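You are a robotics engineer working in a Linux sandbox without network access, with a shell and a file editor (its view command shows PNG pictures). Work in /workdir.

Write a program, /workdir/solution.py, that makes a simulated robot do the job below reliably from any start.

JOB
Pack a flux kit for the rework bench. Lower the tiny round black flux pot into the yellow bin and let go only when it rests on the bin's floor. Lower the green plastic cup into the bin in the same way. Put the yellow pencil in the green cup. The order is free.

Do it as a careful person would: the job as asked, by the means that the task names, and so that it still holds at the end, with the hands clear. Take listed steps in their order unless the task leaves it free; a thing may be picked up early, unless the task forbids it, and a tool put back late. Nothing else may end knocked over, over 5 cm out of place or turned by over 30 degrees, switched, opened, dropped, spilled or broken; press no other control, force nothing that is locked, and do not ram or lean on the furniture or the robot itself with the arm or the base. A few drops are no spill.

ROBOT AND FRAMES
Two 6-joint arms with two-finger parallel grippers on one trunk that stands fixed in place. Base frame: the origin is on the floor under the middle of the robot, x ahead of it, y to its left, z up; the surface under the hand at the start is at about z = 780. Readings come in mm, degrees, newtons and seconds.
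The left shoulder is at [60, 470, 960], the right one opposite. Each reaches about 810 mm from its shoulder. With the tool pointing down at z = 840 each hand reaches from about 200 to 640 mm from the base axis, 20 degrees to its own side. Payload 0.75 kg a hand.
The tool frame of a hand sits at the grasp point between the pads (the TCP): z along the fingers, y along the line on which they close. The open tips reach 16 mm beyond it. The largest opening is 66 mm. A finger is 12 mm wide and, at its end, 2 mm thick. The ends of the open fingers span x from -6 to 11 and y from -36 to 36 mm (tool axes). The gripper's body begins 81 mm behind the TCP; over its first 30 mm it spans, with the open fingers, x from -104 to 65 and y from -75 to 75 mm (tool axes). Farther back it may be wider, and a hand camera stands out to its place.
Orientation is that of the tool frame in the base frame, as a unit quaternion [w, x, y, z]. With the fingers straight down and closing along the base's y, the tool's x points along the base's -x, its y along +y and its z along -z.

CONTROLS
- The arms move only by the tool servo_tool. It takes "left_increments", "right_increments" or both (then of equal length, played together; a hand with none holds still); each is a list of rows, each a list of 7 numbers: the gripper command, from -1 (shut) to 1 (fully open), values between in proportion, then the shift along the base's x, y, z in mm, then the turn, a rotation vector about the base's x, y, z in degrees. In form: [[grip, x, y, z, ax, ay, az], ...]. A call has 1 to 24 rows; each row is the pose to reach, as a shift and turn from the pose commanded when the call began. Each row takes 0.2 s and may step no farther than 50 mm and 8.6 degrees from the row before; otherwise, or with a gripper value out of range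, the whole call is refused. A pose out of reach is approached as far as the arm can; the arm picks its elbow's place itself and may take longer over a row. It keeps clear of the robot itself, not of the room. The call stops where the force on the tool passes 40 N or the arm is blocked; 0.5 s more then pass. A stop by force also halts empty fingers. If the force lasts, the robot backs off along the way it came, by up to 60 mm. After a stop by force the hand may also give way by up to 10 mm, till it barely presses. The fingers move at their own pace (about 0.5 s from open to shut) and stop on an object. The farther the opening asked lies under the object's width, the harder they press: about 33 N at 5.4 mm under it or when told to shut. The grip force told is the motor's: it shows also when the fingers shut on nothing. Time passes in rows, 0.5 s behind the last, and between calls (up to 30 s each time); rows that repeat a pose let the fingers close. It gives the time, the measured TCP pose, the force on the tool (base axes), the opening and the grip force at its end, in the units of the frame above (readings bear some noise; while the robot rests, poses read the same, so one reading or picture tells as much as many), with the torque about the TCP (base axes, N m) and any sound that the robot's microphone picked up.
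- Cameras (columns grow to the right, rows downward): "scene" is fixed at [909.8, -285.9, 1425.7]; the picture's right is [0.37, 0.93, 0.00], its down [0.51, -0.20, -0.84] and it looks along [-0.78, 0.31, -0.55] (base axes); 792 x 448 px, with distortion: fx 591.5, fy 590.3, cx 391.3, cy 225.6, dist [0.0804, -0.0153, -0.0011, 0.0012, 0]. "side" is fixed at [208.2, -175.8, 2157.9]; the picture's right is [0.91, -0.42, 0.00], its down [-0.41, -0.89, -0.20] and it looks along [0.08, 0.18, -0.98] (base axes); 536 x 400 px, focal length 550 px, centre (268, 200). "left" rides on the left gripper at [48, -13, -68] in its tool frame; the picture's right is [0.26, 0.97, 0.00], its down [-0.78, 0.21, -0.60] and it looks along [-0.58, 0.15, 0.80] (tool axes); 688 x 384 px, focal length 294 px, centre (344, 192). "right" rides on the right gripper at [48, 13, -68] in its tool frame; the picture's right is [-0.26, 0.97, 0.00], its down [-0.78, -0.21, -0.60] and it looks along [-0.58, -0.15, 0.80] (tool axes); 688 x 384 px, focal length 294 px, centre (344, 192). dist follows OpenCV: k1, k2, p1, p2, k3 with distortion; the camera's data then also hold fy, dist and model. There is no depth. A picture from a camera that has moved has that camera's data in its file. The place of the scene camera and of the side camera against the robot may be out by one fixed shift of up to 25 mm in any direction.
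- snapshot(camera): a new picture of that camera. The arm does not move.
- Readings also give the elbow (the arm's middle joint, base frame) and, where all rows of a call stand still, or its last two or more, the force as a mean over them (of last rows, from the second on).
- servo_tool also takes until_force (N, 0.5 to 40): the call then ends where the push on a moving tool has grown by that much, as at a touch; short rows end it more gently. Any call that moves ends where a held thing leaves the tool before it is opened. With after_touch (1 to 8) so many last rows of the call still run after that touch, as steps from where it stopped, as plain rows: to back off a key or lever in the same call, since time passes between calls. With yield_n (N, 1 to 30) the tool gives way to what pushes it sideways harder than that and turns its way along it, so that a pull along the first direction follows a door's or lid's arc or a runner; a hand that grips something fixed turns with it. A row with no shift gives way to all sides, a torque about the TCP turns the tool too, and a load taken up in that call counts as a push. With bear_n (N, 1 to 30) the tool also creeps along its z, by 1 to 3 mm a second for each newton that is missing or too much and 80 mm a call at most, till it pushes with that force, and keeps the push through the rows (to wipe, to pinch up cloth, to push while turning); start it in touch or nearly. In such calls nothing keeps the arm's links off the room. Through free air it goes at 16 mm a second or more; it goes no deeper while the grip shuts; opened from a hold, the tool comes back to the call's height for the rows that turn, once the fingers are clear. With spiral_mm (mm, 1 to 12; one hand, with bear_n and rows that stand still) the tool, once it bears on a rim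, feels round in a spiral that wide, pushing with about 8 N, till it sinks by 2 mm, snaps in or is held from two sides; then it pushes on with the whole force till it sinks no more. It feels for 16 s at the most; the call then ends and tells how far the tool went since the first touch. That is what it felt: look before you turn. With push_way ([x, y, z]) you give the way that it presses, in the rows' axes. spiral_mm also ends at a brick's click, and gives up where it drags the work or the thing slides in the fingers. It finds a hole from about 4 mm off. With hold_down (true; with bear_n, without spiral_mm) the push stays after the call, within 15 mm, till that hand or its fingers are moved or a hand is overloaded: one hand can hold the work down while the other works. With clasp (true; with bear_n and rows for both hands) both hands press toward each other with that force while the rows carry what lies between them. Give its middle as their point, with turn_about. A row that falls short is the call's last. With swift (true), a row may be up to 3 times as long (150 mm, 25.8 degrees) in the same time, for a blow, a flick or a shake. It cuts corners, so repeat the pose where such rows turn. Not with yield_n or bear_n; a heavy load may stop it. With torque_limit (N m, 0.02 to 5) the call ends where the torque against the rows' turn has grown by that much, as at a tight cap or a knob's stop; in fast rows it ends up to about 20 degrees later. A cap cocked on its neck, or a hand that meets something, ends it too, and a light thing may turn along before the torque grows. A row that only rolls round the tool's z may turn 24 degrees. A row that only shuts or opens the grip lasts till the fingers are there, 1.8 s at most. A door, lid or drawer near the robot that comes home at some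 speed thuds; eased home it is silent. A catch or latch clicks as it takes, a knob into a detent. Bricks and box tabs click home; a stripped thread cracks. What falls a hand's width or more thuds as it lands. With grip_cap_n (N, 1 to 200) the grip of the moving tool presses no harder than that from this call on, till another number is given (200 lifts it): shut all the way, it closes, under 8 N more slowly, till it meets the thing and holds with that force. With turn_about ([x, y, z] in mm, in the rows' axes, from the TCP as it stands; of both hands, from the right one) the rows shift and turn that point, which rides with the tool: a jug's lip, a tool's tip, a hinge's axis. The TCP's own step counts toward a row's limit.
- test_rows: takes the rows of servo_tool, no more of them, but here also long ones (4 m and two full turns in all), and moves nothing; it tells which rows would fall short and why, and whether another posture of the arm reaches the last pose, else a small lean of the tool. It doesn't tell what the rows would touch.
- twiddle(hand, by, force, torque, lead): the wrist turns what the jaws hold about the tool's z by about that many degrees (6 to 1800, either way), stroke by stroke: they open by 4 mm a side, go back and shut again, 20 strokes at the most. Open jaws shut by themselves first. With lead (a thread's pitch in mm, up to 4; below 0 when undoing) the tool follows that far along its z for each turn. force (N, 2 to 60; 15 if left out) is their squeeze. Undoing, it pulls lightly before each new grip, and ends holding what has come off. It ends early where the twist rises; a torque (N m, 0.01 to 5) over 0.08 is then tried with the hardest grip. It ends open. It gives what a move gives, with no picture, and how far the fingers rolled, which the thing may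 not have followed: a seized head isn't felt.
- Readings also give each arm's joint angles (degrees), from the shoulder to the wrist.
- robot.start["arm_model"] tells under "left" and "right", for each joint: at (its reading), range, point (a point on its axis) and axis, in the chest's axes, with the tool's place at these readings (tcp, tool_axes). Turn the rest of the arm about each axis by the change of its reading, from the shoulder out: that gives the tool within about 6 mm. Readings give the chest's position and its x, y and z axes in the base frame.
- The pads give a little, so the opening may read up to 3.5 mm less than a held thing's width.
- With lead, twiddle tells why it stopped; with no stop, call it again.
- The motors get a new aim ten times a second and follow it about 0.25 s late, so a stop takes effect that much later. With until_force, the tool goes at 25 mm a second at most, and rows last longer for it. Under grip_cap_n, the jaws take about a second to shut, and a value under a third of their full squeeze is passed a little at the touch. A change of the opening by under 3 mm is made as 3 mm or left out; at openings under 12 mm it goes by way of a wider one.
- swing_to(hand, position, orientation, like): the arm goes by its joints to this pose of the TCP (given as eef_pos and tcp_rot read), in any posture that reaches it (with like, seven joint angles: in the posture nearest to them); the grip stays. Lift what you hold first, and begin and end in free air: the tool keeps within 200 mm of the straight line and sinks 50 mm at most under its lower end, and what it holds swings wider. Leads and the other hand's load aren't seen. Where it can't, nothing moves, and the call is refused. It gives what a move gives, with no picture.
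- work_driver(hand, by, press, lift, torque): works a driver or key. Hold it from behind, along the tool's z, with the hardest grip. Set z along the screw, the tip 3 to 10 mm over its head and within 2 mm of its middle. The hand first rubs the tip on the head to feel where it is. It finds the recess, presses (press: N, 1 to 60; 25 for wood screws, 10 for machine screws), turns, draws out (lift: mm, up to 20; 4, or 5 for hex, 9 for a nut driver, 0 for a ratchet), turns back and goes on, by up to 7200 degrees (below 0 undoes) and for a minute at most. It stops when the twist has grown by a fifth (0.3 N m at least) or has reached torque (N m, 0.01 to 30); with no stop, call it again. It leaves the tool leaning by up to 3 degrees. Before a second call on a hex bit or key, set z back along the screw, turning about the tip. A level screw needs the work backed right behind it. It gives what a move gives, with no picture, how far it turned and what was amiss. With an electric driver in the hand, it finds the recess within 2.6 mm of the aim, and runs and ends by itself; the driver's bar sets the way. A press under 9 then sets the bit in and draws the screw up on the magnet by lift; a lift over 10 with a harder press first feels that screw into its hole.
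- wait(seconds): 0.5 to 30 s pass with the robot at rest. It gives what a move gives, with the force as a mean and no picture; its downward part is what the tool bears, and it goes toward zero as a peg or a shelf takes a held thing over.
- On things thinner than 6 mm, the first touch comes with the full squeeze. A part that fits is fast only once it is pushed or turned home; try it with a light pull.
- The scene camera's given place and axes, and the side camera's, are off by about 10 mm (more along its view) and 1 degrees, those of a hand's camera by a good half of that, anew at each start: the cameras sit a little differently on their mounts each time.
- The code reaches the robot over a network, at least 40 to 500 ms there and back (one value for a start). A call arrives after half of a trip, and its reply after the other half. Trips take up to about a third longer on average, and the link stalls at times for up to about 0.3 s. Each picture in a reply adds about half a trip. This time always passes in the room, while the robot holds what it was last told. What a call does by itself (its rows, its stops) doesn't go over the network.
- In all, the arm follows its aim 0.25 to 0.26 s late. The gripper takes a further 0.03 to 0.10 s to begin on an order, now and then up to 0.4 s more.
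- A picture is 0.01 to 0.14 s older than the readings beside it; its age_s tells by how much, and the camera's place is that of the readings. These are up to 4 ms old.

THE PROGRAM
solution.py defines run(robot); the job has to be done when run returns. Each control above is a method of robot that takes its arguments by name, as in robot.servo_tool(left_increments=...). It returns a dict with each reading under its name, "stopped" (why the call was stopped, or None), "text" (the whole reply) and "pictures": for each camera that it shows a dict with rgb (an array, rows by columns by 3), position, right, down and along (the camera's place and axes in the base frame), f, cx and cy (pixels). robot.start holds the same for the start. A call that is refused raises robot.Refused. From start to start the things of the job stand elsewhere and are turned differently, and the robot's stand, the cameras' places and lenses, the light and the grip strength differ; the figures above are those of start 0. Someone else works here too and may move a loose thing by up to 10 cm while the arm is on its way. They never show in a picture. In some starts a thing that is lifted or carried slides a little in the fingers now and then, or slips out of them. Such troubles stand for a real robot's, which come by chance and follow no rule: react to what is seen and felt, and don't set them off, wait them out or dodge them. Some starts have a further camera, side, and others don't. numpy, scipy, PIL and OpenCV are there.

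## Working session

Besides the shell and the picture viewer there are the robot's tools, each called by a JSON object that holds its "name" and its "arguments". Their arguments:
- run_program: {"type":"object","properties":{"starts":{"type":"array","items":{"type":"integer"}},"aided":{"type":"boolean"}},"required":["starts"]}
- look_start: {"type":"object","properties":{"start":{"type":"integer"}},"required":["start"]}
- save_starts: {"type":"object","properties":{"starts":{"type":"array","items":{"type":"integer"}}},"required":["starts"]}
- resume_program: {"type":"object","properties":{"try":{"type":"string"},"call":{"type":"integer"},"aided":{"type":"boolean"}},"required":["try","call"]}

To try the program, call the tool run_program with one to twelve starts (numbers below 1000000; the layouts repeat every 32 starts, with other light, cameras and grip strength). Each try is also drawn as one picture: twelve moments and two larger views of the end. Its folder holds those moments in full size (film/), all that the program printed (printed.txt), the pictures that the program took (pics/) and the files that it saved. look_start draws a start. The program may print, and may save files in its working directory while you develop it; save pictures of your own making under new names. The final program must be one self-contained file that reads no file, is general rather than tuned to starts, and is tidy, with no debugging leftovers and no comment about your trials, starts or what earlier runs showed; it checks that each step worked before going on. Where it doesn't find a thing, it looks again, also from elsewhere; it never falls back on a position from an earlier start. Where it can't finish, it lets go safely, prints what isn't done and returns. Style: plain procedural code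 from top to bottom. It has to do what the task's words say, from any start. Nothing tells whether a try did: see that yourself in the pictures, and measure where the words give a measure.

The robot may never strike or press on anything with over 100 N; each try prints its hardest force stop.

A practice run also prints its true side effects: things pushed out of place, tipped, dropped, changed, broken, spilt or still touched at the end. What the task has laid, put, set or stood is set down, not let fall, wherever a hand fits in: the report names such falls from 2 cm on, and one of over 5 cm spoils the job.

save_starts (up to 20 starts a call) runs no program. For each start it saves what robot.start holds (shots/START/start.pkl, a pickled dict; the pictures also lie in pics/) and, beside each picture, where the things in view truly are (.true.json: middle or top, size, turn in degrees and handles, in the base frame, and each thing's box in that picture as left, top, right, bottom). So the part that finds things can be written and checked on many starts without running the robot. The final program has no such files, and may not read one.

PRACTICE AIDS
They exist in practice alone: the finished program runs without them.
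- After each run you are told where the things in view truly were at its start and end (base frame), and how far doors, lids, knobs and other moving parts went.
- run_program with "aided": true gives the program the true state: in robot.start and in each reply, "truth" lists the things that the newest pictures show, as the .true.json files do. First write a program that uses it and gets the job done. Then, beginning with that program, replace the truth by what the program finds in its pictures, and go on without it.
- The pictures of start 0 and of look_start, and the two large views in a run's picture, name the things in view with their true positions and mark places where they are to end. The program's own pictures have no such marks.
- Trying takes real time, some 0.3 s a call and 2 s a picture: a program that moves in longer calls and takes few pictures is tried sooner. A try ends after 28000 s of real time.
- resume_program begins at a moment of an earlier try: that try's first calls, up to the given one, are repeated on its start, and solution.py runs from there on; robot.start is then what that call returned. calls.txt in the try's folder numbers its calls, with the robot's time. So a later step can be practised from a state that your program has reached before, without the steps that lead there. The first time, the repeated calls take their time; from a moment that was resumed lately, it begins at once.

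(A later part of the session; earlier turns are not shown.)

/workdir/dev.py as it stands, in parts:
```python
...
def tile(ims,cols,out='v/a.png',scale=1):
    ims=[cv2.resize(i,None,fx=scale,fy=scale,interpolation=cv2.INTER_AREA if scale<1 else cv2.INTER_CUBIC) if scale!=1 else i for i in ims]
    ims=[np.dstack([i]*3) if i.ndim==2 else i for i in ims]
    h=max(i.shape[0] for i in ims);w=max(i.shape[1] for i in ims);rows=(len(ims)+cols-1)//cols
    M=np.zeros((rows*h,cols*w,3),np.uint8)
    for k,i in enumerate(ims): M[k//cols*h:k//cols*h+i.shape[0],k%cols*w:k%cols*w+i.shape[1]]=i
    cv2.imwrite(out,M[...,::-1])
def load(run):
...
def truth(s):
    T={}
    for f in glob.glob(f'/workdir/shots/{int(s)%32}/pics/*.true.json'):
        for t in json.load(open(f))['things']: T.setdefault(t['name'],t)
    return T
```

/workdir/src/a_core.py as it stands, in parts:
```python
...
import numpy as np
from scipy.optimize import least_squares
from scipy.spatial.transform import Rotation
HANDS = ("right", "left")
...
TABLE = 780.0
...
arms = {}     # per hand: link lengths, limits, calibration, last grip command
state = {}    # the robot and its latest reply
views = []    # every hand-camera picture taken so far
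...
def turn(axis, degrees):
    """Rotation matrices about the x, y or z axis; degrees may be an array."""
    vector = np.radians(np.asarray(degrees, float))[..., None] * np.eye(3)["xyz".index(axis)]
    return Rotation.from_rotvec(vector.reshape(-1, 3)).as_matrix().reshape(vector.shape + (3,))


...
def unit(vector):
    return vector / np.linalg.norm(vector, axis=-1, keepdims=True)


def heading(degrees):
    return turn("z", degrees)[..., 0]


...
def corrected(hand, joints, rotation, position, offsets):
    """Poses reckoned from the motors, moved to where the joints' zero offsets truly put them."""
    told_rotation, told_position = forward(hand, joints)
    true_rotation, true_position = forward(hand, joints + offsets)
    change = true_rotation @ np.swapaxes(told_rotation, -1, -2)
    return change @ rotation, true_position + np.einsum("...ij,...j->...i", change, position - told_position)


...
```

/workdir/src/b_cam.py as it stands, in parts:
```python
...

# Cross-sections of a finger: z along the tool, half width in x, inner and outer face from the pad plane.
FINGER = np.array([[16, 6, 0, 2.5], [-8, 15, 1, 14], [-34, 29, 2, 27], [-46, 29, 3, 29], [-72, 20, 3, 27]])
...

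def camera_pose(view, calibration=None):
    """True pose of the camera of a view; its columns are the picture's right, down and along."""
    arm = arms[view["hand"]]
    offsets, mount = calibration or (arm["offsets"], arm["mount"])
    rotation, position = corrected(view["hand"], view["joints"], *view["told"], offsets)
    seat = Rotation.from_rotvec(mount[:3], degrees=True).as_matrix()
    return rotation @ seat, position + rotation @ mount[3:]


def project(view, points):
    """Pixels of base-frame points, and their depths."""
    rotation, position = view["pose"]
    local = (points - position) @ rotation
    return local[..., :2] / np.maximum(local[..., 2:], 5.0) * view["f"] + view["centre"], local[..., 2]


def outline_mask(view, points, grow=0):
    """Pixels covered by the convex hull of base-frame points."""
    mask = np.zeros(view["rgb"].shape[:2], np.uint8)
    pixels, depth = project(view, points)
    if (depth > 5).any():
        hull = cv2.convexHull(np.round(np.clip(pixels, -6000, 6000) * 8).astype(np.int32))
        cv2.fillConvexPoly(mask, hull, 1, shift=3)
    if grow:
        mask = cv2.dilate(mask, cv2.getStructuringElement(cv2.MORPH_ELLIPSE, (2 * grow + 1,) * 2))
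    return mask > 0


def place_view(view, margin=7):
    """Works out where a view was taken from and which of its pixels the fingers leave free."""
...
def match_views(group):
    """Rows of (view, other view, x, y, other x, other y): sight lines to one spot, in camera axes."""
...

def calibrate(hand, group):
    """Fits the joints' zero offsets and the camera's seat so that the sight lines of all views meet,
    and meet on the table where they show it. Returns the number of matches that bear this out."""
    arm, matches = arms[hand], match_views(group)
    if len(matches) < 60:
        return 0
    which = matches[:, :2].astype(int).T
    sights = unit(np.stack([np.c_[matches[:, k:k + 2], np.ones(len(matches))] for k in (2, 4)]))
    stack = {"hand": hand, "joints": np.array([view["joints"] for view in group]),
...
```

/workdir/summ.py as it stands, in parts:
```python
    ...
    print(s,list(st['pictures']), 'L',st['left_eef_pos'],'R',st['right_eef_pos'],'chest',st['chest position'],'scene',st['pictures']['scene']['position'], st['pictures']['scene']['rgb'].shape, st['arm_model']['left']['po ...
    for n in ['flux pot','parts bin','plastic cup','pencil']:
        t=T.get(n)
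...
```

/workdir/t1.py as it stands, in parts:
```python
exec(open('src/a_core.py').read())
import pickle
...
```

View /workdir/v/a.png

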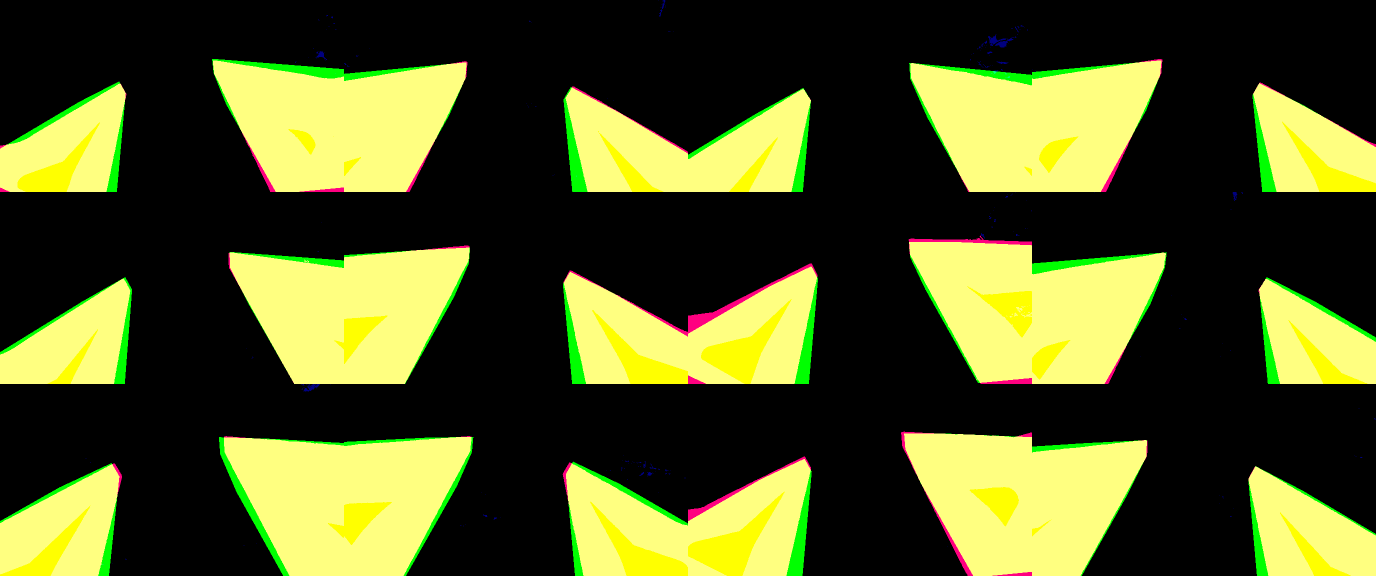

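```bash
cd /workdir && cat > fit4.py <<'EOF'
from dev import *
from scipy.ndimage import map_coordinates
D=pickle.load(open('fing.pkl','rb'))
def model(g,gap):
    xa,xb,t,sb,sby,sa,say,e=g
    u=np.linspace(0.2,0.8,3); w=np.linspace(2,14,4)
    P=[]
    for side in (-1,1):
        P+= [[xb+(xa-xb)*k,side*(gap/2+e),16] for k in u]
        P+= [[xb-sb*k,side*(gap/2+e+sby*k),16-k] for k in w]
        P+= [[xa+sa*k,side*(gap/2+t+say*k),16-k] for k in w]
    return np.array(P)
def res1(g,m,d):
    s,h,sd,Rc,pc,f,c,gap,m0,_=d
    R=Rc@Rotation.from_rotvec(m[:3],degrees=True).as_matrix();p=pc+Rc@m[3:]
    L=(model(g,gap)-p)@R
    px=L[:,:2]/L[:,2:]*f+c
    return map_coordinates(sd,px.T[::-1],order=1,mode='nearest')
def res(x):
    g=x[:8];r=[]
    for i,d in enumerate(D):
        m=x[8+6*i:14+6*i]
        r+=[res1(g,m,d)/0.7,(m-d[8])/[.15,.15,.15,1.5,1.5,2]]
    return np.concatenate(r)
x=np.r_[8.5,-2,1.5,0.25,0,0.22,0.45,0,np.concatenate([d[8] for d in D])]
x=least_squares(res,x,loss='soft_l1',max_nfev=60).x
print(np.round(x[:8],3).tolist())
M=x[8:].reshape(-1,6)
for d,m in zip(D,M): print(d[0],d[1],m,m-d[8],np.round(res1(x[:8],m,d).std(),2))
print((M-np.array([d[8] for d in D])).mean(0),(M-np.array([d[8] for d in D])).std(0),M.mean(0),M.std(0))
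print(np.mean([res1(x[:8],m,d) for d,m in zip(D,M) if d[1]=='right'],0))
print(np.mean([res1(x[:8],m,d) for d,m in zip(D,M) if d[1]=='left'],0))
EOF
python fit4.py
```

```text
[8.284, -1.733, 0.887, 0.324, 0.085, 0.217, 0.39, -0.255]
0 right [ 0.47 -0.29  0.16  3.06 -1.25 -8.81] [ 0.47 -0.24  0.17 -0.28 -0.34 -0.13] 0.29
0 left [ 0.16  0.02  0.26 -1.86 -3.36  2.99] [-0.07 -0.26  0.07 -0.43  0.33  0.74] 0.33
1 right [-0.1   0.04  0.17  0.9  -5.13  4.04] [ 0.22 -0.03  0.07 -0.37 -0.14  0.69] 0.38
1 left [-0.17  0.38  0.26 -4.46 -1.35 -4.23] [-0.24 -0.01 -0.18 -0.41  0.43 -0.28] 0.22
2 right [ 0.19  0.54  0.52 -2.79 -3.71  1.47] [ 0.23  0.3   0.27  0.27 -0.22  0.39] 0.31
2 left [-0.32  0.01 -0.04 -2.16  1.74 -1.64] [-0.31  0.05 -0.02 -0.01  0.58  0.55] 0.33
5 right [-0.77  0.07 -0.06 -1.13  7.95 -4.2 ] [-0.72  0.19 -0.03 -0.1   0.87 -0.08] 0.36
5 left [ 0.4  -0.06 -0.78 -6.43 -3.47 -0.6 ] [ 0.13  0.3  -0.51  0.24 -0.41  0.24] 0.31
6 right [-0.09 -1.85 -0.49  3.09  0.65  6.2 ] [ 0.06 -1.12  0.03 -0.54  0.05  1.05] 0.52
6 left [ 0.21  0.45 -0.86 -2.41  2.31 -3.22] [ 0.11  0.86 -0.61  0.4   0.27 -1.02] 0.43
9 right [-0.44  0.58  0.23  4.67  4.32 -2.63] [-0.26  0.44  0.04  0.48  0.54 -0.07] 1.54
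9 left [ 0.08  0.12  0.14  1.17 -1.44  3.82] [ 0.01 -0.01 -0.02  0.01  0.1  -0.59] 0.28
12 right [ 0.   -0.23 -0.14 -3.   -4.29  0.48] [-0.36 -0.13 -0.06 -0.25  0.28  0.62] 0.31
12 left [ -0.17   0.54   0.23   3.56  -2.6  -14.64] [-0.01  0.31  0.05  0.12  0.01 -0.21] 0.28
14 right [  0.13  -0.7    0.64  -3.17  -4.6  -15.  ] [ 0.3  -0.75  0.62 -0.66 -0.5  -0.59] 0.39
14 left [-0.01 -0.04  0.05 -4.39 -8.42  6.88] [-0.01  0.06  0.12  0.44 -0.16  0.37] 0.29
16 right [-0.33 -0.36  0.02 -0.11 -0.08 -3.97] [-0.65 -0.43 -0.06 -0.74  0.87  0.62] 0.39
16 left [-0.11  0.42 -0.01  1.29  2.64 -0.83] [-0.1   0.45  0.03  0.45  0.11 -0.02] 0.44
18 right [ 0.21 -0.36 -0.15 -2.84  0.07 -5.44] [ 0.61 -0.14 -0.07  0.05 -0.3  -0.87] 0.28
18 left [ 0.34 -0.03  0.19 -6.92 -7.1   2.49] [-0.14 -0.1   0.08 -0.56  0.1  -0.61] 0.45
[-0.04 -0.01 -0.   -0.09  0.12  0.04] [0.33 0.43 0.24 0.39 0.39 0.57] [-0.02 -0.04  0.02 -1.2  -1.36 -1.84] [0.3  0.54 0.36 3.22 3.86 5.85]
[-0.33 -0.38 -0.3  -0.14 -0.19 -0.19 -0.32  0.07 -0.01  0.12  0.12 -0.27 -0.26  0.18 -0.12  0.05  0.1   0.05 -0.03  0.03 -0.15 -0.34]
[-0.04 -0.1  -0.05 -0.07  0.11  0.    0.04 -0.24 -0.01  0.04  0.09 -0.14 -0.04 -0.16  0.09  0.03 -0.03 -0.17  0.11  0.01 -0.03  0.07]
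```

```bash
cd /workdir && python - <<'EOF'
s=open('src/b_cam.py').read()
a=s.index('# Cross-sections'); b=s.index('def camera_pose')
s=s[:a]+'''# Cross-sections of a finger: z along the tool, its span in x, inner and outer face from the pad plane.
FINGER = np.array([[16, -2, 8.5, 0, 2], [-10, -11, 15, 1, 14], [-34, -24, 26, 2, 27], [-46, -29, 29, 3, 29],
                   [-72, -20, 20, 3, 27]])
# Points on the outline of a fingertip as its camera sees it: x, distance from the pad plane, z.
TIP_OUTLINE = np.array([[x, -0.25, 16] for x in (0.3, 3.3, 6.3)]
                       + [[-1.73 - 0.324 * k, -0.25 + 0.085 * k, 16 - k] for k in (2, 6, 10, 14)]
                       + [[8.28 + 0.217 * k, 0.89 + 0.39 * k, 16 - k] for k in (2, 6, 10, 14)])


def finger_corners(gap, side):
    return np.array([[x, side * (gap / 2 + y), z] for z, x0, x1, y0, y1 in FINGER
                     for x in (x0, x1) for y in (y0, y1)])


'''+s[b:]
a=s.index('def calibrate')
s=s[:a]+'''def finger_outline(group):
    """Signed distance in pixels from the outline of the fingers, which are dark in all views."""
    red = np.percentile([view["rgb"][..., 0] for view in group], 70, axis=0)
    dark = (red < np.percentile(red, [25, 60]).mean()).astype(np.uint8)
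    outside, inside = (cv2.distanceTransform(mask, cv2.DIST_L2, 5) for mask in (1 - dark, dark))
    return cv2.GaussianBlur(outside - inside, (0, 0), 0.8)


def softened(errors, scale):
    """Errors whose squares grow only slowly beyond the scale, so that outliers count little."""
    return np.sign(errors) * scale * np.sqrt(np.log1p((errors / scale) ** 2))


def calibrate():
    """Fits the joints' zero offsets and the cameras' seats so that the sight lines of all views meet,
    meet on the table where they show it, and the fingertips appear where they are seen.
    Returns the number of matches that bear this out."""
    groups = [[view for view in views if view["hand"] == hand] for hand in HANDS]
    matches = match_views(groups[0] + groups[1])
    if len(matches) < 60:
        return 0
    which = matches[:, :2].astype(int).T
    sights = unit(np.stack([np.c_[matches[:, k:k + 2], np.ones(len(matches))] for k in (2, 4)]))
    stacks = [{"hand": hand, "joints": np.array([view["joints"] for view in group]),
               "told": [np.array([view["told"][k] for view in group]) for k in (0, 1)]}
              for hand, group in zip(HANDS, groups)]
    outlines = [finger_outline(group) for group in groups]
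    spread = np.r_[np.tile([2, 0.5, 0.5, 3, 3, 3, 0.4, 0.4, 0.4, 5, 5, 5], 2), 0.5]

    def misses(x):
        poses = [camera_pose(stack, (y[:6], y[6:])) for stack, y in zip(stacks, x[:24].reshape(2, 12))]
        rotation, position = (np.concatenate(part) for part in zip(*poses))
        (a, b), (p, q) = np.einsum("knij,knj->kni", rotation[which], sights), position[which]
        normal = np.cross(a, b)
        square = np.maximum((normal ** 2).sum(1), 1e-6)
        s, t = ((np.cross(q - p, d) * normal).sum(1) / square for d in (b, a))
        pixel = np.maximum(np.hypot(s, t), 150.0) / views[0]["f"]
        height = (p + s[:, None] * a + q + t[:, None] * b)[:, 2] / 2 - TABLE - x[24]
        return ((q - p) * normal).sum(1) / np.sqrt(square) / pixel, height, np.sqrt(square) / pixel

    def tip_misses(view, outline, mount):
        tips = np.vstack([(TIP_OUTLINE + [0, view["gap"] / 2, 0]) * [1, side, 1] for side in (-1, 1)])
        seat = dict(view, pose=seated(*view["told"], mount))
        return sample(outline, project(seat, view["read"][1] + tips @ view["read"][0].T)[0])

    def residuals(x, flat, scale):
        miss, height, weight = misses(x)
        tips = [tip_misses(group[0], outline, y[6:])
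                for group, outline, y in zip(groups, outlines, x[:24].reshape(2, 12))]
        return np.r_[softened(np.r_[miss, (height * weight)[flat]], scale),
                     2 * softened(np.concatenate(tips), 2 * scale), 2 * x / spread]

    x, flat = np.zeros(25), np.zeros(len(matches), bool)
    for scale, band in ((8, 0), (2, 0), (0.8, 8), (0.6, 3), (0.6, 2), (0.6, 0)):
        x = least_squares(residuals, x, args=(flat, scale), x_scale=spread, ftol=1e-5, max_nfev=25).x
        miss, height, weight = misses(x)
        near = (abs(miss) < 1.5) & (weight > 0.1)
        if band and near.any():
            levels = np.arange(-band, band + 0.1, 0.5) if band > 3 else np.zeros(1)
            level = max(levels, key=lambda z: (abs(height[near] - z) < 2.0).sum())
            flat = near & (abs(height - level) < min(band, 3))
    for hand, y in zip(HANDS, x[:24].reshape(2, 12)):
        arms[hand]["offsets"], arms[hand]["mount"] = y[:6], y[6:]
    state["debug"] = (x, len(matches), flat.sum(), ((which[0] < len(groups[0])) & (which[1] >= len(groups[0])) & (abs(miss) < 1)).sum())
    for view in views:
        place_view(view)
    return int((abs(miss) < 1).sum())
'''
s=s.replace('''def camera_pose(view, calibration=None):''','''def seated(rotation, position, mount):
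    return rotation @ Rotation.from_rotvec(mount[:3], degrees=True).as_matrix(), position + rotation @ mount[3:]


def camera_pose(view, calibration=None):''')
s=s.replace('''    rotation, position = corrected(view["hand"], view["joints"], *view["told"], offsets)
    seat = Rotation.from_rotvec(mount[:3], degrees=True).as_matrix()
    return rotation @ seat, position + rotation @ mount[3:]
''','''    return seated(*corrected(view["hand"], view["joints"], *view["told"], offsets), mount)
''')
s=s.replace('''def outline_mask(''','''def sample(image, pixels, mode="nearest"):
    return map_coordinates(image, np.moveaxis(pixels, -1, 0)[::-1], order=1, mode=mode)


def outline_mask(''')
open('src/b_cam.py','w').write(s)
s=open('src/a_core.py').read()
s=s.replace('from scipy.optimize import least_squares','from scipy.ndimage import map_coordinates\nfrom scipy.optimize import least_squares, minimize')
open('src/a_core.py','w').write(s)
EOF
cat > t7.py <<'EOF'
from dev import *
cal={}
for s in map(int,sys.argv[2:]):
    load(f'runs/006_start{s}');t=time.time()
    n=calibrate();x,m,fl,cr=state['debug']
    print(s,n,m,fl,'cross',cr,round(time.time()-t),x[24]);print('  ',x[:12]);print('  ',x[12:24])
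    for h in HANDS: cal[(s,h)]=(arms[h]['offsets'],arms[h]['mount'])
pickle.dump(cal,open(sys.argv[1],'wb'))
EOF
export OMP_NUM_THREADS=1 OPENBLAS_NUM_THREADS=1; python t7.py calA.pkl 0 1 2 5 6 > a.txt & python t7.py calB.pkl 9 12 14 16 18 > b.txt; wait; cat a.txt b.txt
```

```text
0 825 1931 321 cross 84 46 -0.09906688893073429
   [-1.61 -0.22 -0.03  4.49  0.57  2.63 -0.13 -0.05  0.12  2.61 -2.24 -8.77]
   [-0.48  0.11  0.08  1.38 -1.03  1.98  0.31  0.05  0.57 -1.49 -2.68  1.62]
1 719 1783 267 cross 70 34 0.03719800962324852
   [-0.18  0.01  0.01 -0.78  0.5   2.12 -0.37  0.02  0.21  0.98 -5.6   4.33]
   [-0.07 -0.04 -0.2   1.46 -0.81 -5.84  0.15  0.58  0.29 -4.82 -0.83 -4.21]
2 693 1114 258 cross 72 26 -0.08682041585891895
   [-0.45 -0.09  0.11  1.98 -1.29  2.02 -0.08 -0.1   0.48 -1.63 -4.24  1.65]
   [-0.5  -0.07  0.05  1.07 -0.81  0.47  0.13 -0.12 -0.02 -1.88  2.42 -1.5 ]
5 826 2069 308 cross 129 51 0.03285283244924174
   [-0.26 -0.12  0.15 -2.52  3.7   2.83  0.2  -0.07 -0.18 -0.89  9.55 -4.12]
   [ 0.65 -0.08 -0.1   0.88 -0.68  1.27  0.19 -0.12 -0.84 -6.35 -3.79 -0.57]
6 842 1917 251 cross 196 44 0.04792143375793263
   [ 0.59 -0.16  0.34 -0.7  -2.15  1.88 -0.12 -0.34 -0.3   0.48  0.69  6.12]
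   [ 0.33  0.04 -0.14 -2.3   1.37 -2.65  0.07 -0.1  -0.97 -1.41  2.27 -3.75]
9 642 1615 214 cross 99 50 -0.0462155085601589
   [-0.92 -0.34 -0.06  2.63  2.24  5.34 -0.51  0.03  0.1   5.25  0.06 -1.33]
   [-0.69  0.1  -0.15  2.26  0.74 -3.28  0.06  0.17  0.15  1.09 -1.47  3.82]
12 675 1812 216 cross 196 47 -0.0014299733618658816
   [-0.36  0.    0.03  0.97 -3.25 -1.18  0.52  0.04 -0.15 -3.5  -3.47  0.51]
   [  0.35   0.06   0.05  -0.6   -3.41  -1.68  -0.2    0.12   0.2    4.41  -2.61 -14.69]
14 804 1652 320 cross 78 37 0.024962447225064348
   [ -1.16  -0.2   -0.27   4.72  -0.93  -2.66  -0.2   -0.18   0.76  -4.18  -5.03 -15.43]
   [-0.96 -0.08 -0.05  1.32  0.84  1.2  -0.03 -0.28  0.04 -4.   -8.44  6.83]
16 891 1554 233 cross 111 40 0.03255500590693172
   [-0.2   0.05 -0.23  1.14 -1.29  0.64  0.44 -0.06  0.68 -0.64  0.46 -2.86]
   [ 0.62  0.08 -0.09 -2.26 -0.69  0.34 -0.1   0.15 -0.15 -0.35  1.55 -0.6 ]
18 442 892 90 cross 86 27 0.0429477933700201
   [-1.37  0.05  0.04  3.07  0.9   2.63 -0.75 -0.93  0.16  0.3  -2.45 -5.34]
   [ 0.17  0.05 -0.28  0.66 -0.32 -1.39  0.89  0.97  0.12 -9.53 -5.47 -0.65]
```

```bash
cd /workdir && cat >> dev.py <<'EOF'
def loadc(s):
    cal={}
    for f in ('calA.pkl','calB.pkl'): cal.update(pickle.load(open('/workdir/'+f,'rb')))
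    L=load(f'/workdir/runs/006_start{s}')
    for h in HANDS: arms[h]['offsets'],arms[h]['mount']=cal[(s,h)]
    for v in views: place_view(v)
    return L
STARTS=(0,1,2,5,6,9,12,14,16,18)
EOF
cat > t8.py <<'EOF'
from dev import *
out=[]
for s in STARTS:
    loadc(s);T=truth(s);row=[]
    for name,z,half in (('flux pot',798,30),('pencil',784,55)):
        c=np.array(T[name]['centre']);c[2]=z
        g=np.stack(np.meshgrid(np.linspace(half,-half,150),np.linspace(half,-half,150),indexing='ij'),-1)
        P=np.dstack([g+c[:2],np.full(g.shape[:2],z)])
        k=0
        for v in sorted(views,key=lambda v:np.linalg.norm(v['pose'][1]-c)):
            px,d=project(v,c)
            if d>50 and 15<px[0]<670 and 15<px[1]<370 and v['free'][int(px[1]),int(px[0])] and k<5:
                m=project(v,P)[0].astype(np.float32);im=cv2.remap(v['rgb'],m[...,0],m[...,1],cv2.INTER_CUBIC)
                if name=='flux pot': cv2.circle(im,(int(74.5*8),int(74.5*8)),int(10.5*2.5*8),(0,255,0),1,cv2.LINE_AA,3)
                else:
                    e=heading(T[name]['yaw'])[:2]*44
                    for q in (e,-e): cv2.circle(im,(int(74.5-q[1]*150/110),int(74.5-q[0]*150/110)),1,(0,255,0),-1)
                row.append(im);k+=1
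        row+=[np.zeros((150,150,3),np.uint8)]*(5-k)
    out+=row
tile(out,10)
EOF
python t8.py
```

```text
(no output)
```

View /workdir/v/a.png

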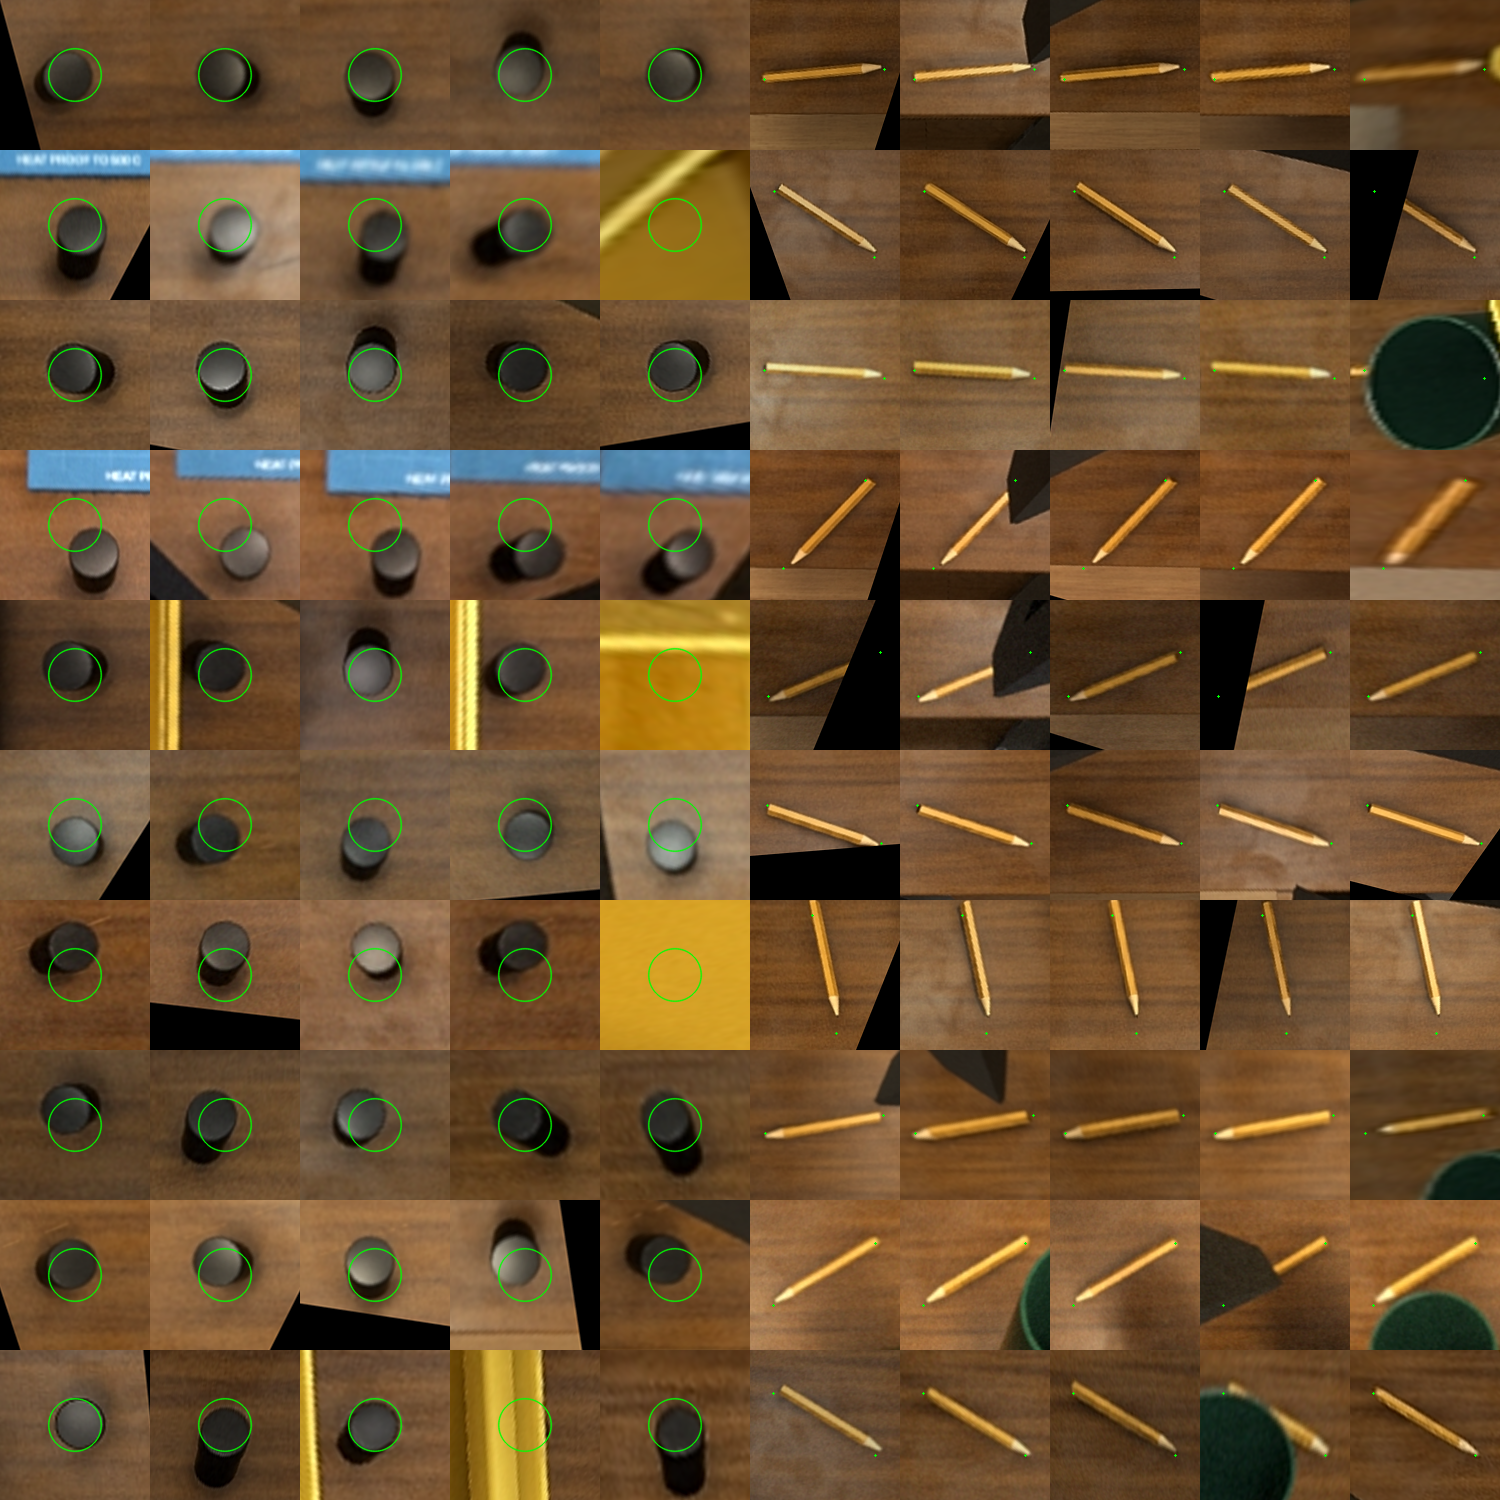

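```bash
cd /workdir && ls runs/006_start12 runs/006_start12/* | head -40; cat runs/006_start12/printed.txt | head; cat > t9.py <<'EOF'
from dev import *
for s in STARTS:
    L=loadc(s);T=truth(s);st=L[0][2]
    print(s,T['flux pot']['centre'],T['pencil']['centre'],st['chest position'],np.array(st['chest axes']).ravel()[[1,2,5]],arms['right']['shoulder'],arms['left']['shoulder'],arms['right']['hand'])
    p=pickle.load(open(f'shots/{s}/start.pkl','rb'));print('    ',p['right_eef_pos'],st['right_eef_pos'])
EOF
python t9.py
```

```text
runs/006_start12/calls.txt
runs/006_start12/end.pkl
runs/006_start12/film.png
runs/006_start12/log.pkl
runs/006_start12/printed.txt
runs/006_start12/solution.py

runs/006_start12:
calls.txt
end.pkl
film
film.png
log.pkl
pics
printed.txt
solution.py

runs/006_start12/film:
00_0s.png
01_6s.png
02_14s.png
03_28s.png
04_34s.png
05_40s.png
06_45s.png
07_53s.png
08_62s.png
09_73s.png
10_79s.png
11_82s.png

runs/006_start12/pics:
000_left.json
000_left.png
000_right.json
000_right.png
000_scene.json
000_scene.png
000_side.json
000_side.png
0 [332.0, -262.0, 789.0] [253.0, 332.0, 784.0] [-0.1, 0.0, 960.2] [-0.  0.  0.] [  60. -470.  960.] [ 60. 470. 960.] 199.71865210840974
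     [285.3, -52.4, 1090.6] [285.3, -52.4, 1090.6]
1 [505.0, -410.0, 789.0] [355.0, 288.0, 784.0] [-0.1, 0.1, 960.0] [-0.  0.  0.] [  60. -470.  960.] [ 60. 470. 960.] 199.80973449759648
     [264.8, -118.4, 1091.3] [264.8, -118.4, 1091.3]
2 [331.0, -246.0, 789.0] [378.0, 248.0, 784.0] [-0.1, 0.0, 960.1] [-0.  0.  0.] [  60. -470.  960.] [ 60. 470. 960.] 199.81251212073784
     [267.2, -112.6, 1091.8] [267.2, -112.6, 1091.8]
5 [456.0, -379.0, 789.0] [256.0, 325.0, 784.0] [0.0, 0.0, 959.9] [-0.  0.  0.] [  60. -470.  960.] [ 60. 470. 960.] 199.81363817317376
     [314.0, -163.1, 1091.8] [314.0, -163.1, 1091.8]
6 [313.0, -256.0, 789.0] [250.0, 331.0, 784.0] [0.1, 0.1, 960.0] [-0.  0.  0.] [  60. -470.  960.] [ 60. 470. 960.] 199.7084625147367
     [270.2, -105.1, 1092.0] [270.2, -105.1, 1092.0]
9 [336.0, -320.0, 789.0] [321.0, 217.0, 784.0] [-0.2, -0.2, 960.0] [0. 0. 0.] [  60. -470.  960.] [ 60. 470. 960.] 199.70866280659934
     [278.9, -80.2, 1117.3] [278.9, -80.2, 1117.3]
12 [320.0, -328.0, 789.0] [386.0, 266.0, 784.0] [-0.0, -0.0, 959.9] [-0.  0.  0.] [  60. -470.  960.] [ 60. 470. 960.] 199.81361314985523
     [269.3, -107.1, 1091.3] [269.3, -107.1, 1091.3]
14 [458.0, -173.0, 789.0] [420.0, 385.0, 784.0] [0.1, -0.0, 960.2] [0. 0. 0.] [  60. -470.  960.] [ 60. 470. 960.] 199.8192433175544
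     [277.6, -84.6, 1090.6] [277.6, -84.6, 1090.6]
16 [312.0, -285.0, 789.0] [399.0, 229.0, 784.0] [-0.2, 0.0, 959.7] [-0.  0.  0.] [  60. -470.  960.] [ 60. 470. 960.] 199.714646433355
     [279.6, -78.4, 1091.3] [279.6, -78.4, 1091.3]
18 [508.0, -249.0, 789.0] [549.0, 168.0, 784.0] [-0.1, -0.0, 960.1] [0. 0. 0.] [  60. -470.  960.] [ 60. 470. 960.] 199.71925295273866
     [277.9, -83.6, 1091.1] [277.9, -83.6, 1091.1]
```

```bash
cd /workdir && cat > t9.py <<'EOF'
from dev import *
out=[]
def show(a,lo,hi): return cv2.applyColorMap(np.clip((a-lo)/(hi-lo)*255,0,255).astype(np.uint8),cv2.COLORMAP_TURBO)[...,::-1]
for s,k in ((0,14),(1,17),(2,3),(5,11),(9,2),(9,14),(12,8),(14,12),(16,17),(18,3)):
    loadc(s)
    g=np.stack(np.meshgrid(np.arange(280,480,10.),np.arange(-450,450,10.),[780.]),-1).reshape(-1,3)
    v=views[k];C=[]
    for u in views:
        if u['hand']!=v['hand']: continue
        px,d=project(u,g);ok=(d>50)&(sample(u['free'].astype(float),px,'constant')>0.99);q=px[ok].round().astype(int);C.append(u['rgb'][q[:,1],q[:,0]])
    wood=np.median(np.vstack(C),0)
    dark=np.median(np.vstack([u['rgb'][~u['free']][::50] for u in views if u['hand']==v['hand']]),0)
    print(s,wood,dark,[int(np.median(c[:,0])) for c in C if len(c)>50],[round(u['rgb'].mean()) for u in views if u['hand']==v['hand']])
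    R,G,B=np.moveaxis(cv2.GaussianBlur(v['rgb'].astype(np.float32),(0,0),0.8),-1,0)
    out+=[v['rgb'],show((R-B)/(R+B+30),-.1,.8),show((G-np.maximum(R,B))/(G+15),-.5,.5),show((G-B)/(G+B+30),0,.8)]
tile(out,4,scale=0.55)
EOF
python t9.py
```

```text
0 [112.  78.  32.] [27. 23. 17.] [117, 110, 118, 126, 176, 108, 103, 96, 105] [55, 73, 62, 69, 83, 67, 71, 54, 70]
1 [101.  69.  30.] [25. 21. 15.] [103, 96, 101, 102, 134, 106, 95, 90, 104] [46, 59, 54, 60, 75, 64, 63, 52, 67]
2 [129.   96.   43.5] [27. 25. 20.] [152, 122, 123, 108, 105, 131, 190, 130, 135] [73, 87, 75, 76, 83, 77, 95, 70, 85]
5 [124.  80.  39.] [35. 28. 21.] [125, 109, 135, 124, 157, 125, 118, 117, 124] [60, 70, 71, 77, 88, 75, 81, 68, 84]
9 [138. 108.  47.] [28. 27. 22.] [160, 118, 153, 113, 178, 151, 167, 114, 124] [76, 85, 76, 79, 96, 79, 78, 68, 74]
9 [120.  82.  39.] [32. 27. 21.] [145, 122, 120, 129, 134, 119, 112, 99, 113] [69, 76, 70, 74, 89, 70, 74, 56, 73]
12 [122.  82.  35.] [27. 22. 15.] [147, 112, 112, 110, 105, 122, 194, 132, 132] [66, 75, 65, 76, 75, 72, 87, 70, 83]
14 [123.  84.  37.] [36. 31. 24.] [143, 132, 125, 126, 192, 122, 111, 118, 107] [70, 81, 74, 76, 94, 79, 88, 70, 75]
16 [156. 104.  48.] [43. 35. 25.] [165, 154, 151, 176, 227, 152, 131, 151, 152] [78, 97, 80, 95, 106, 91, 97, 89, 96]
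18 [105.  73.  35.] [26. 23. 17.] [104, 103, 101, 119, 131, 88, 113, 97, 104] [53, 67, 58, 72, 72, 58, 76, 57, 66]
```

View /workdir/v/a.png

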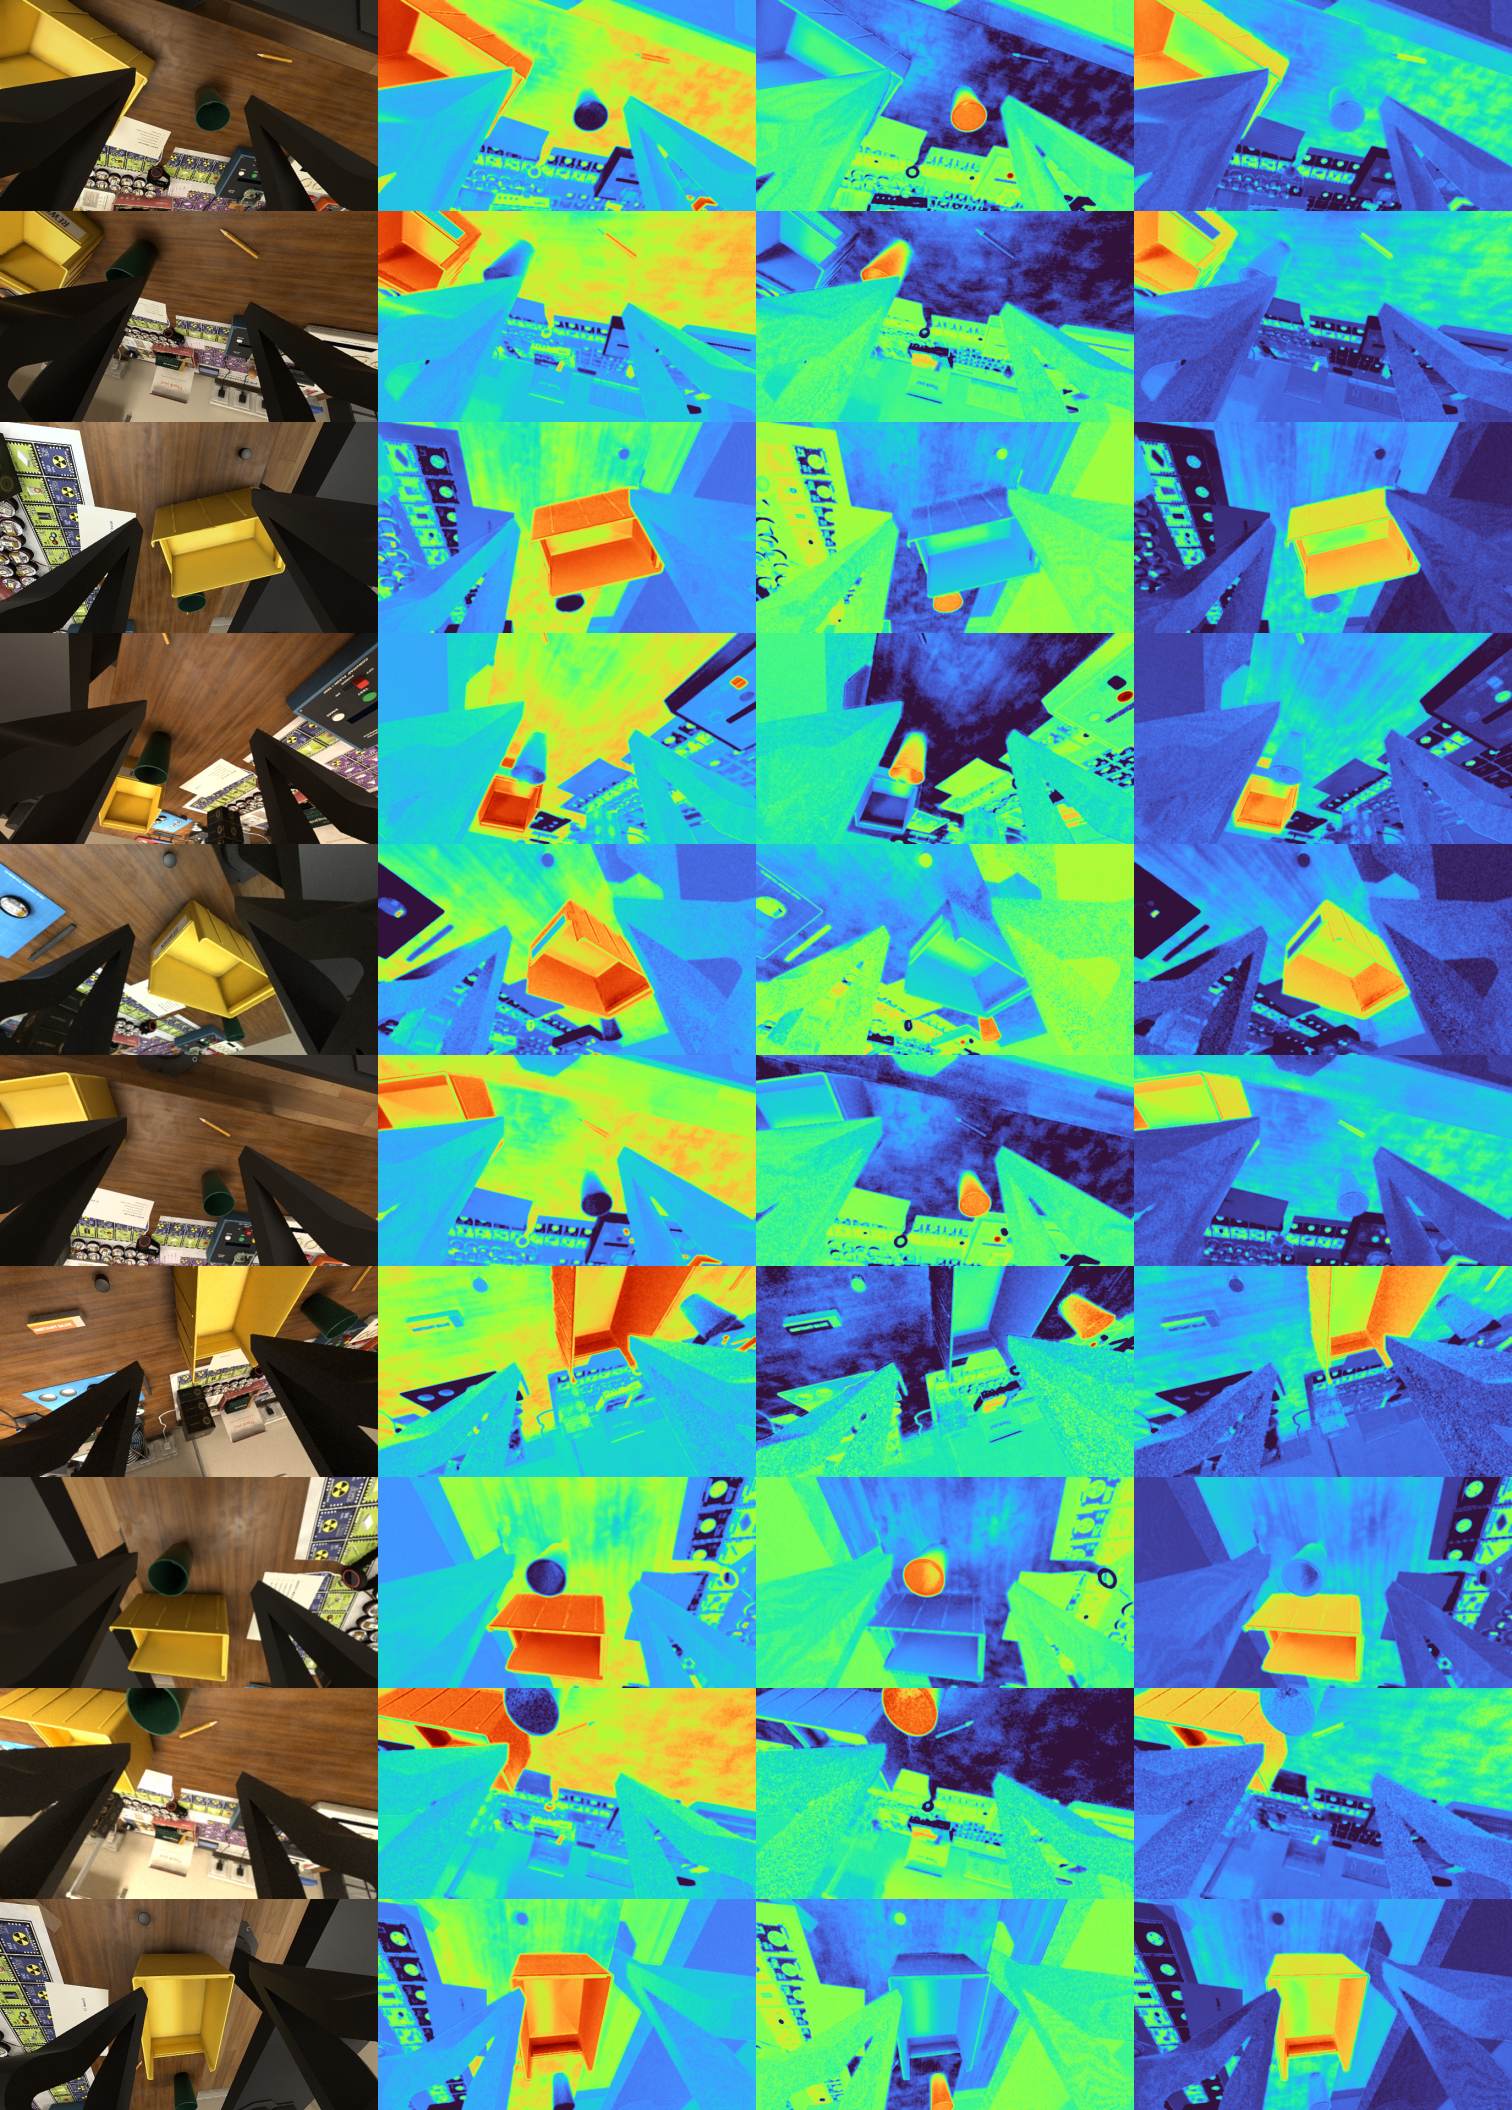

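```bash
cd /workdir && cat > t9.py <<'EOF'
from dev import *
import matplotlib; matplotlib.use('Agg'); import matplotlib.pyplot as plt
EOF
python t9.py 2>&1 | tail -1
cat > t9.py <<'EOF'
from dev import *
rng=np.random.default_rng(0)
def ring(r,z,n=16): return np.c_[r*heading(np.arange(n)*360/n)[:,:2],np.full(n,z)]
def box(a,b,z0,z1): return np.array([[x,y,z] for x in (-a,a) for y in (-b,b) for z in (z0,z1)])
data={k:[] for k in ('wood','bin','cup')}
for s in STARTS:
    loadc(s);T=truth(s)
    def at(n,P): return P@turn('z',T[n]['yaw']).T+[*T[n]['centre'][:2],780]
    for v in views:
        im=cv2.GaussianBlur(v['rgb'].astype(np.float32),(0,0),0.8)
        fin=(~v['free'])&(im[...,0]<70)
        ref=np.median(im[fin],0)
        n=im/ref*ref[1]
        f=np.dstack([np.log((n[...,0]+4)/(n[...,1]+4)),np.log((n[...,1]+4)/(n[...,2]+4)),np.log(n[...,1]+4),np.log((im[...,0]+4)/(im[...,1]+4)),np.log((im[...,1]+4)/(im[...,2]+4))])
        binall=outline_mask(v,at('parts bin',box(90,135,0,135)));cupall=outline_mask(v,at('plastic cup',np.vstack([ring(40,0),ring(50,115)])))
        M={'bin':outline_mask(v,at('parts bin',box(55,80,10,100)))&~cupall,'cup':outline_mask(v,at('plastic cup',np.vstack([ring(12,10),ring(22,100)])))&~binall,
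           'wood':outline_mask(v,np.array([[x,y,780.] for x in (300,470) for y in (-330,450)]))&~binall&~cupall}
        for k,m in M.items():
            m=m&v['free']
            if m.sum()>100: data[k].append(f[m][rng.integers(0,m.sum(),400)])
col={'wood':(255,60,60),'bin':(255,255,0),'cup':(0,255,0)}
out=[]
for (i,j,xr,yr) in ((0,1,(-1.2,.8),(-.4,2.4)),(3,4,(-1.2,.8),(-.4,2.4)),(2,1,(2,6),(-.4,2.4)),(2,0,(2,6),(-1.2,.8))):
    I=np.zeros((560,600,3),np.float32)
    for k in data:
        d=np.vstack(data[k]);H=np.histogram2d(d[:,j],d[:,i],(140,150),(yr,xr))[0][::-1]
        I+=cv2.resize(np.clip(np.log1p(H)/5,0,1),(600,560),interpolation=0)[...,None]*col[k]
    I=np.clip(I,0,255).astype(np.uint8)
    for x in np.arange(np.ceil(xr[0]*2.5)/2.5,xr[1],0.4): cv2.putText(I,f'{x:.1f}',(int((x-xr[0])/(xr[1]-xr[0])*600),555),0,0.4,(255,255,255))
    for y in np.arange(np.ceil(yr[0]*5)/5,yr[1],0.2): cv2.putText(I,f'{y:.1f}',(0,int(560-(y-yr[0])/(yr[1]-yr[0])*560)),0,0.4,(255,255,255))
    out.append(I)
tile(out,2)
pickle.dump(data,open('col.pkl','wb'))
EOF
python t9.py
```

```text
ModuleNotFoundError: No module named 'matplotlib'
```

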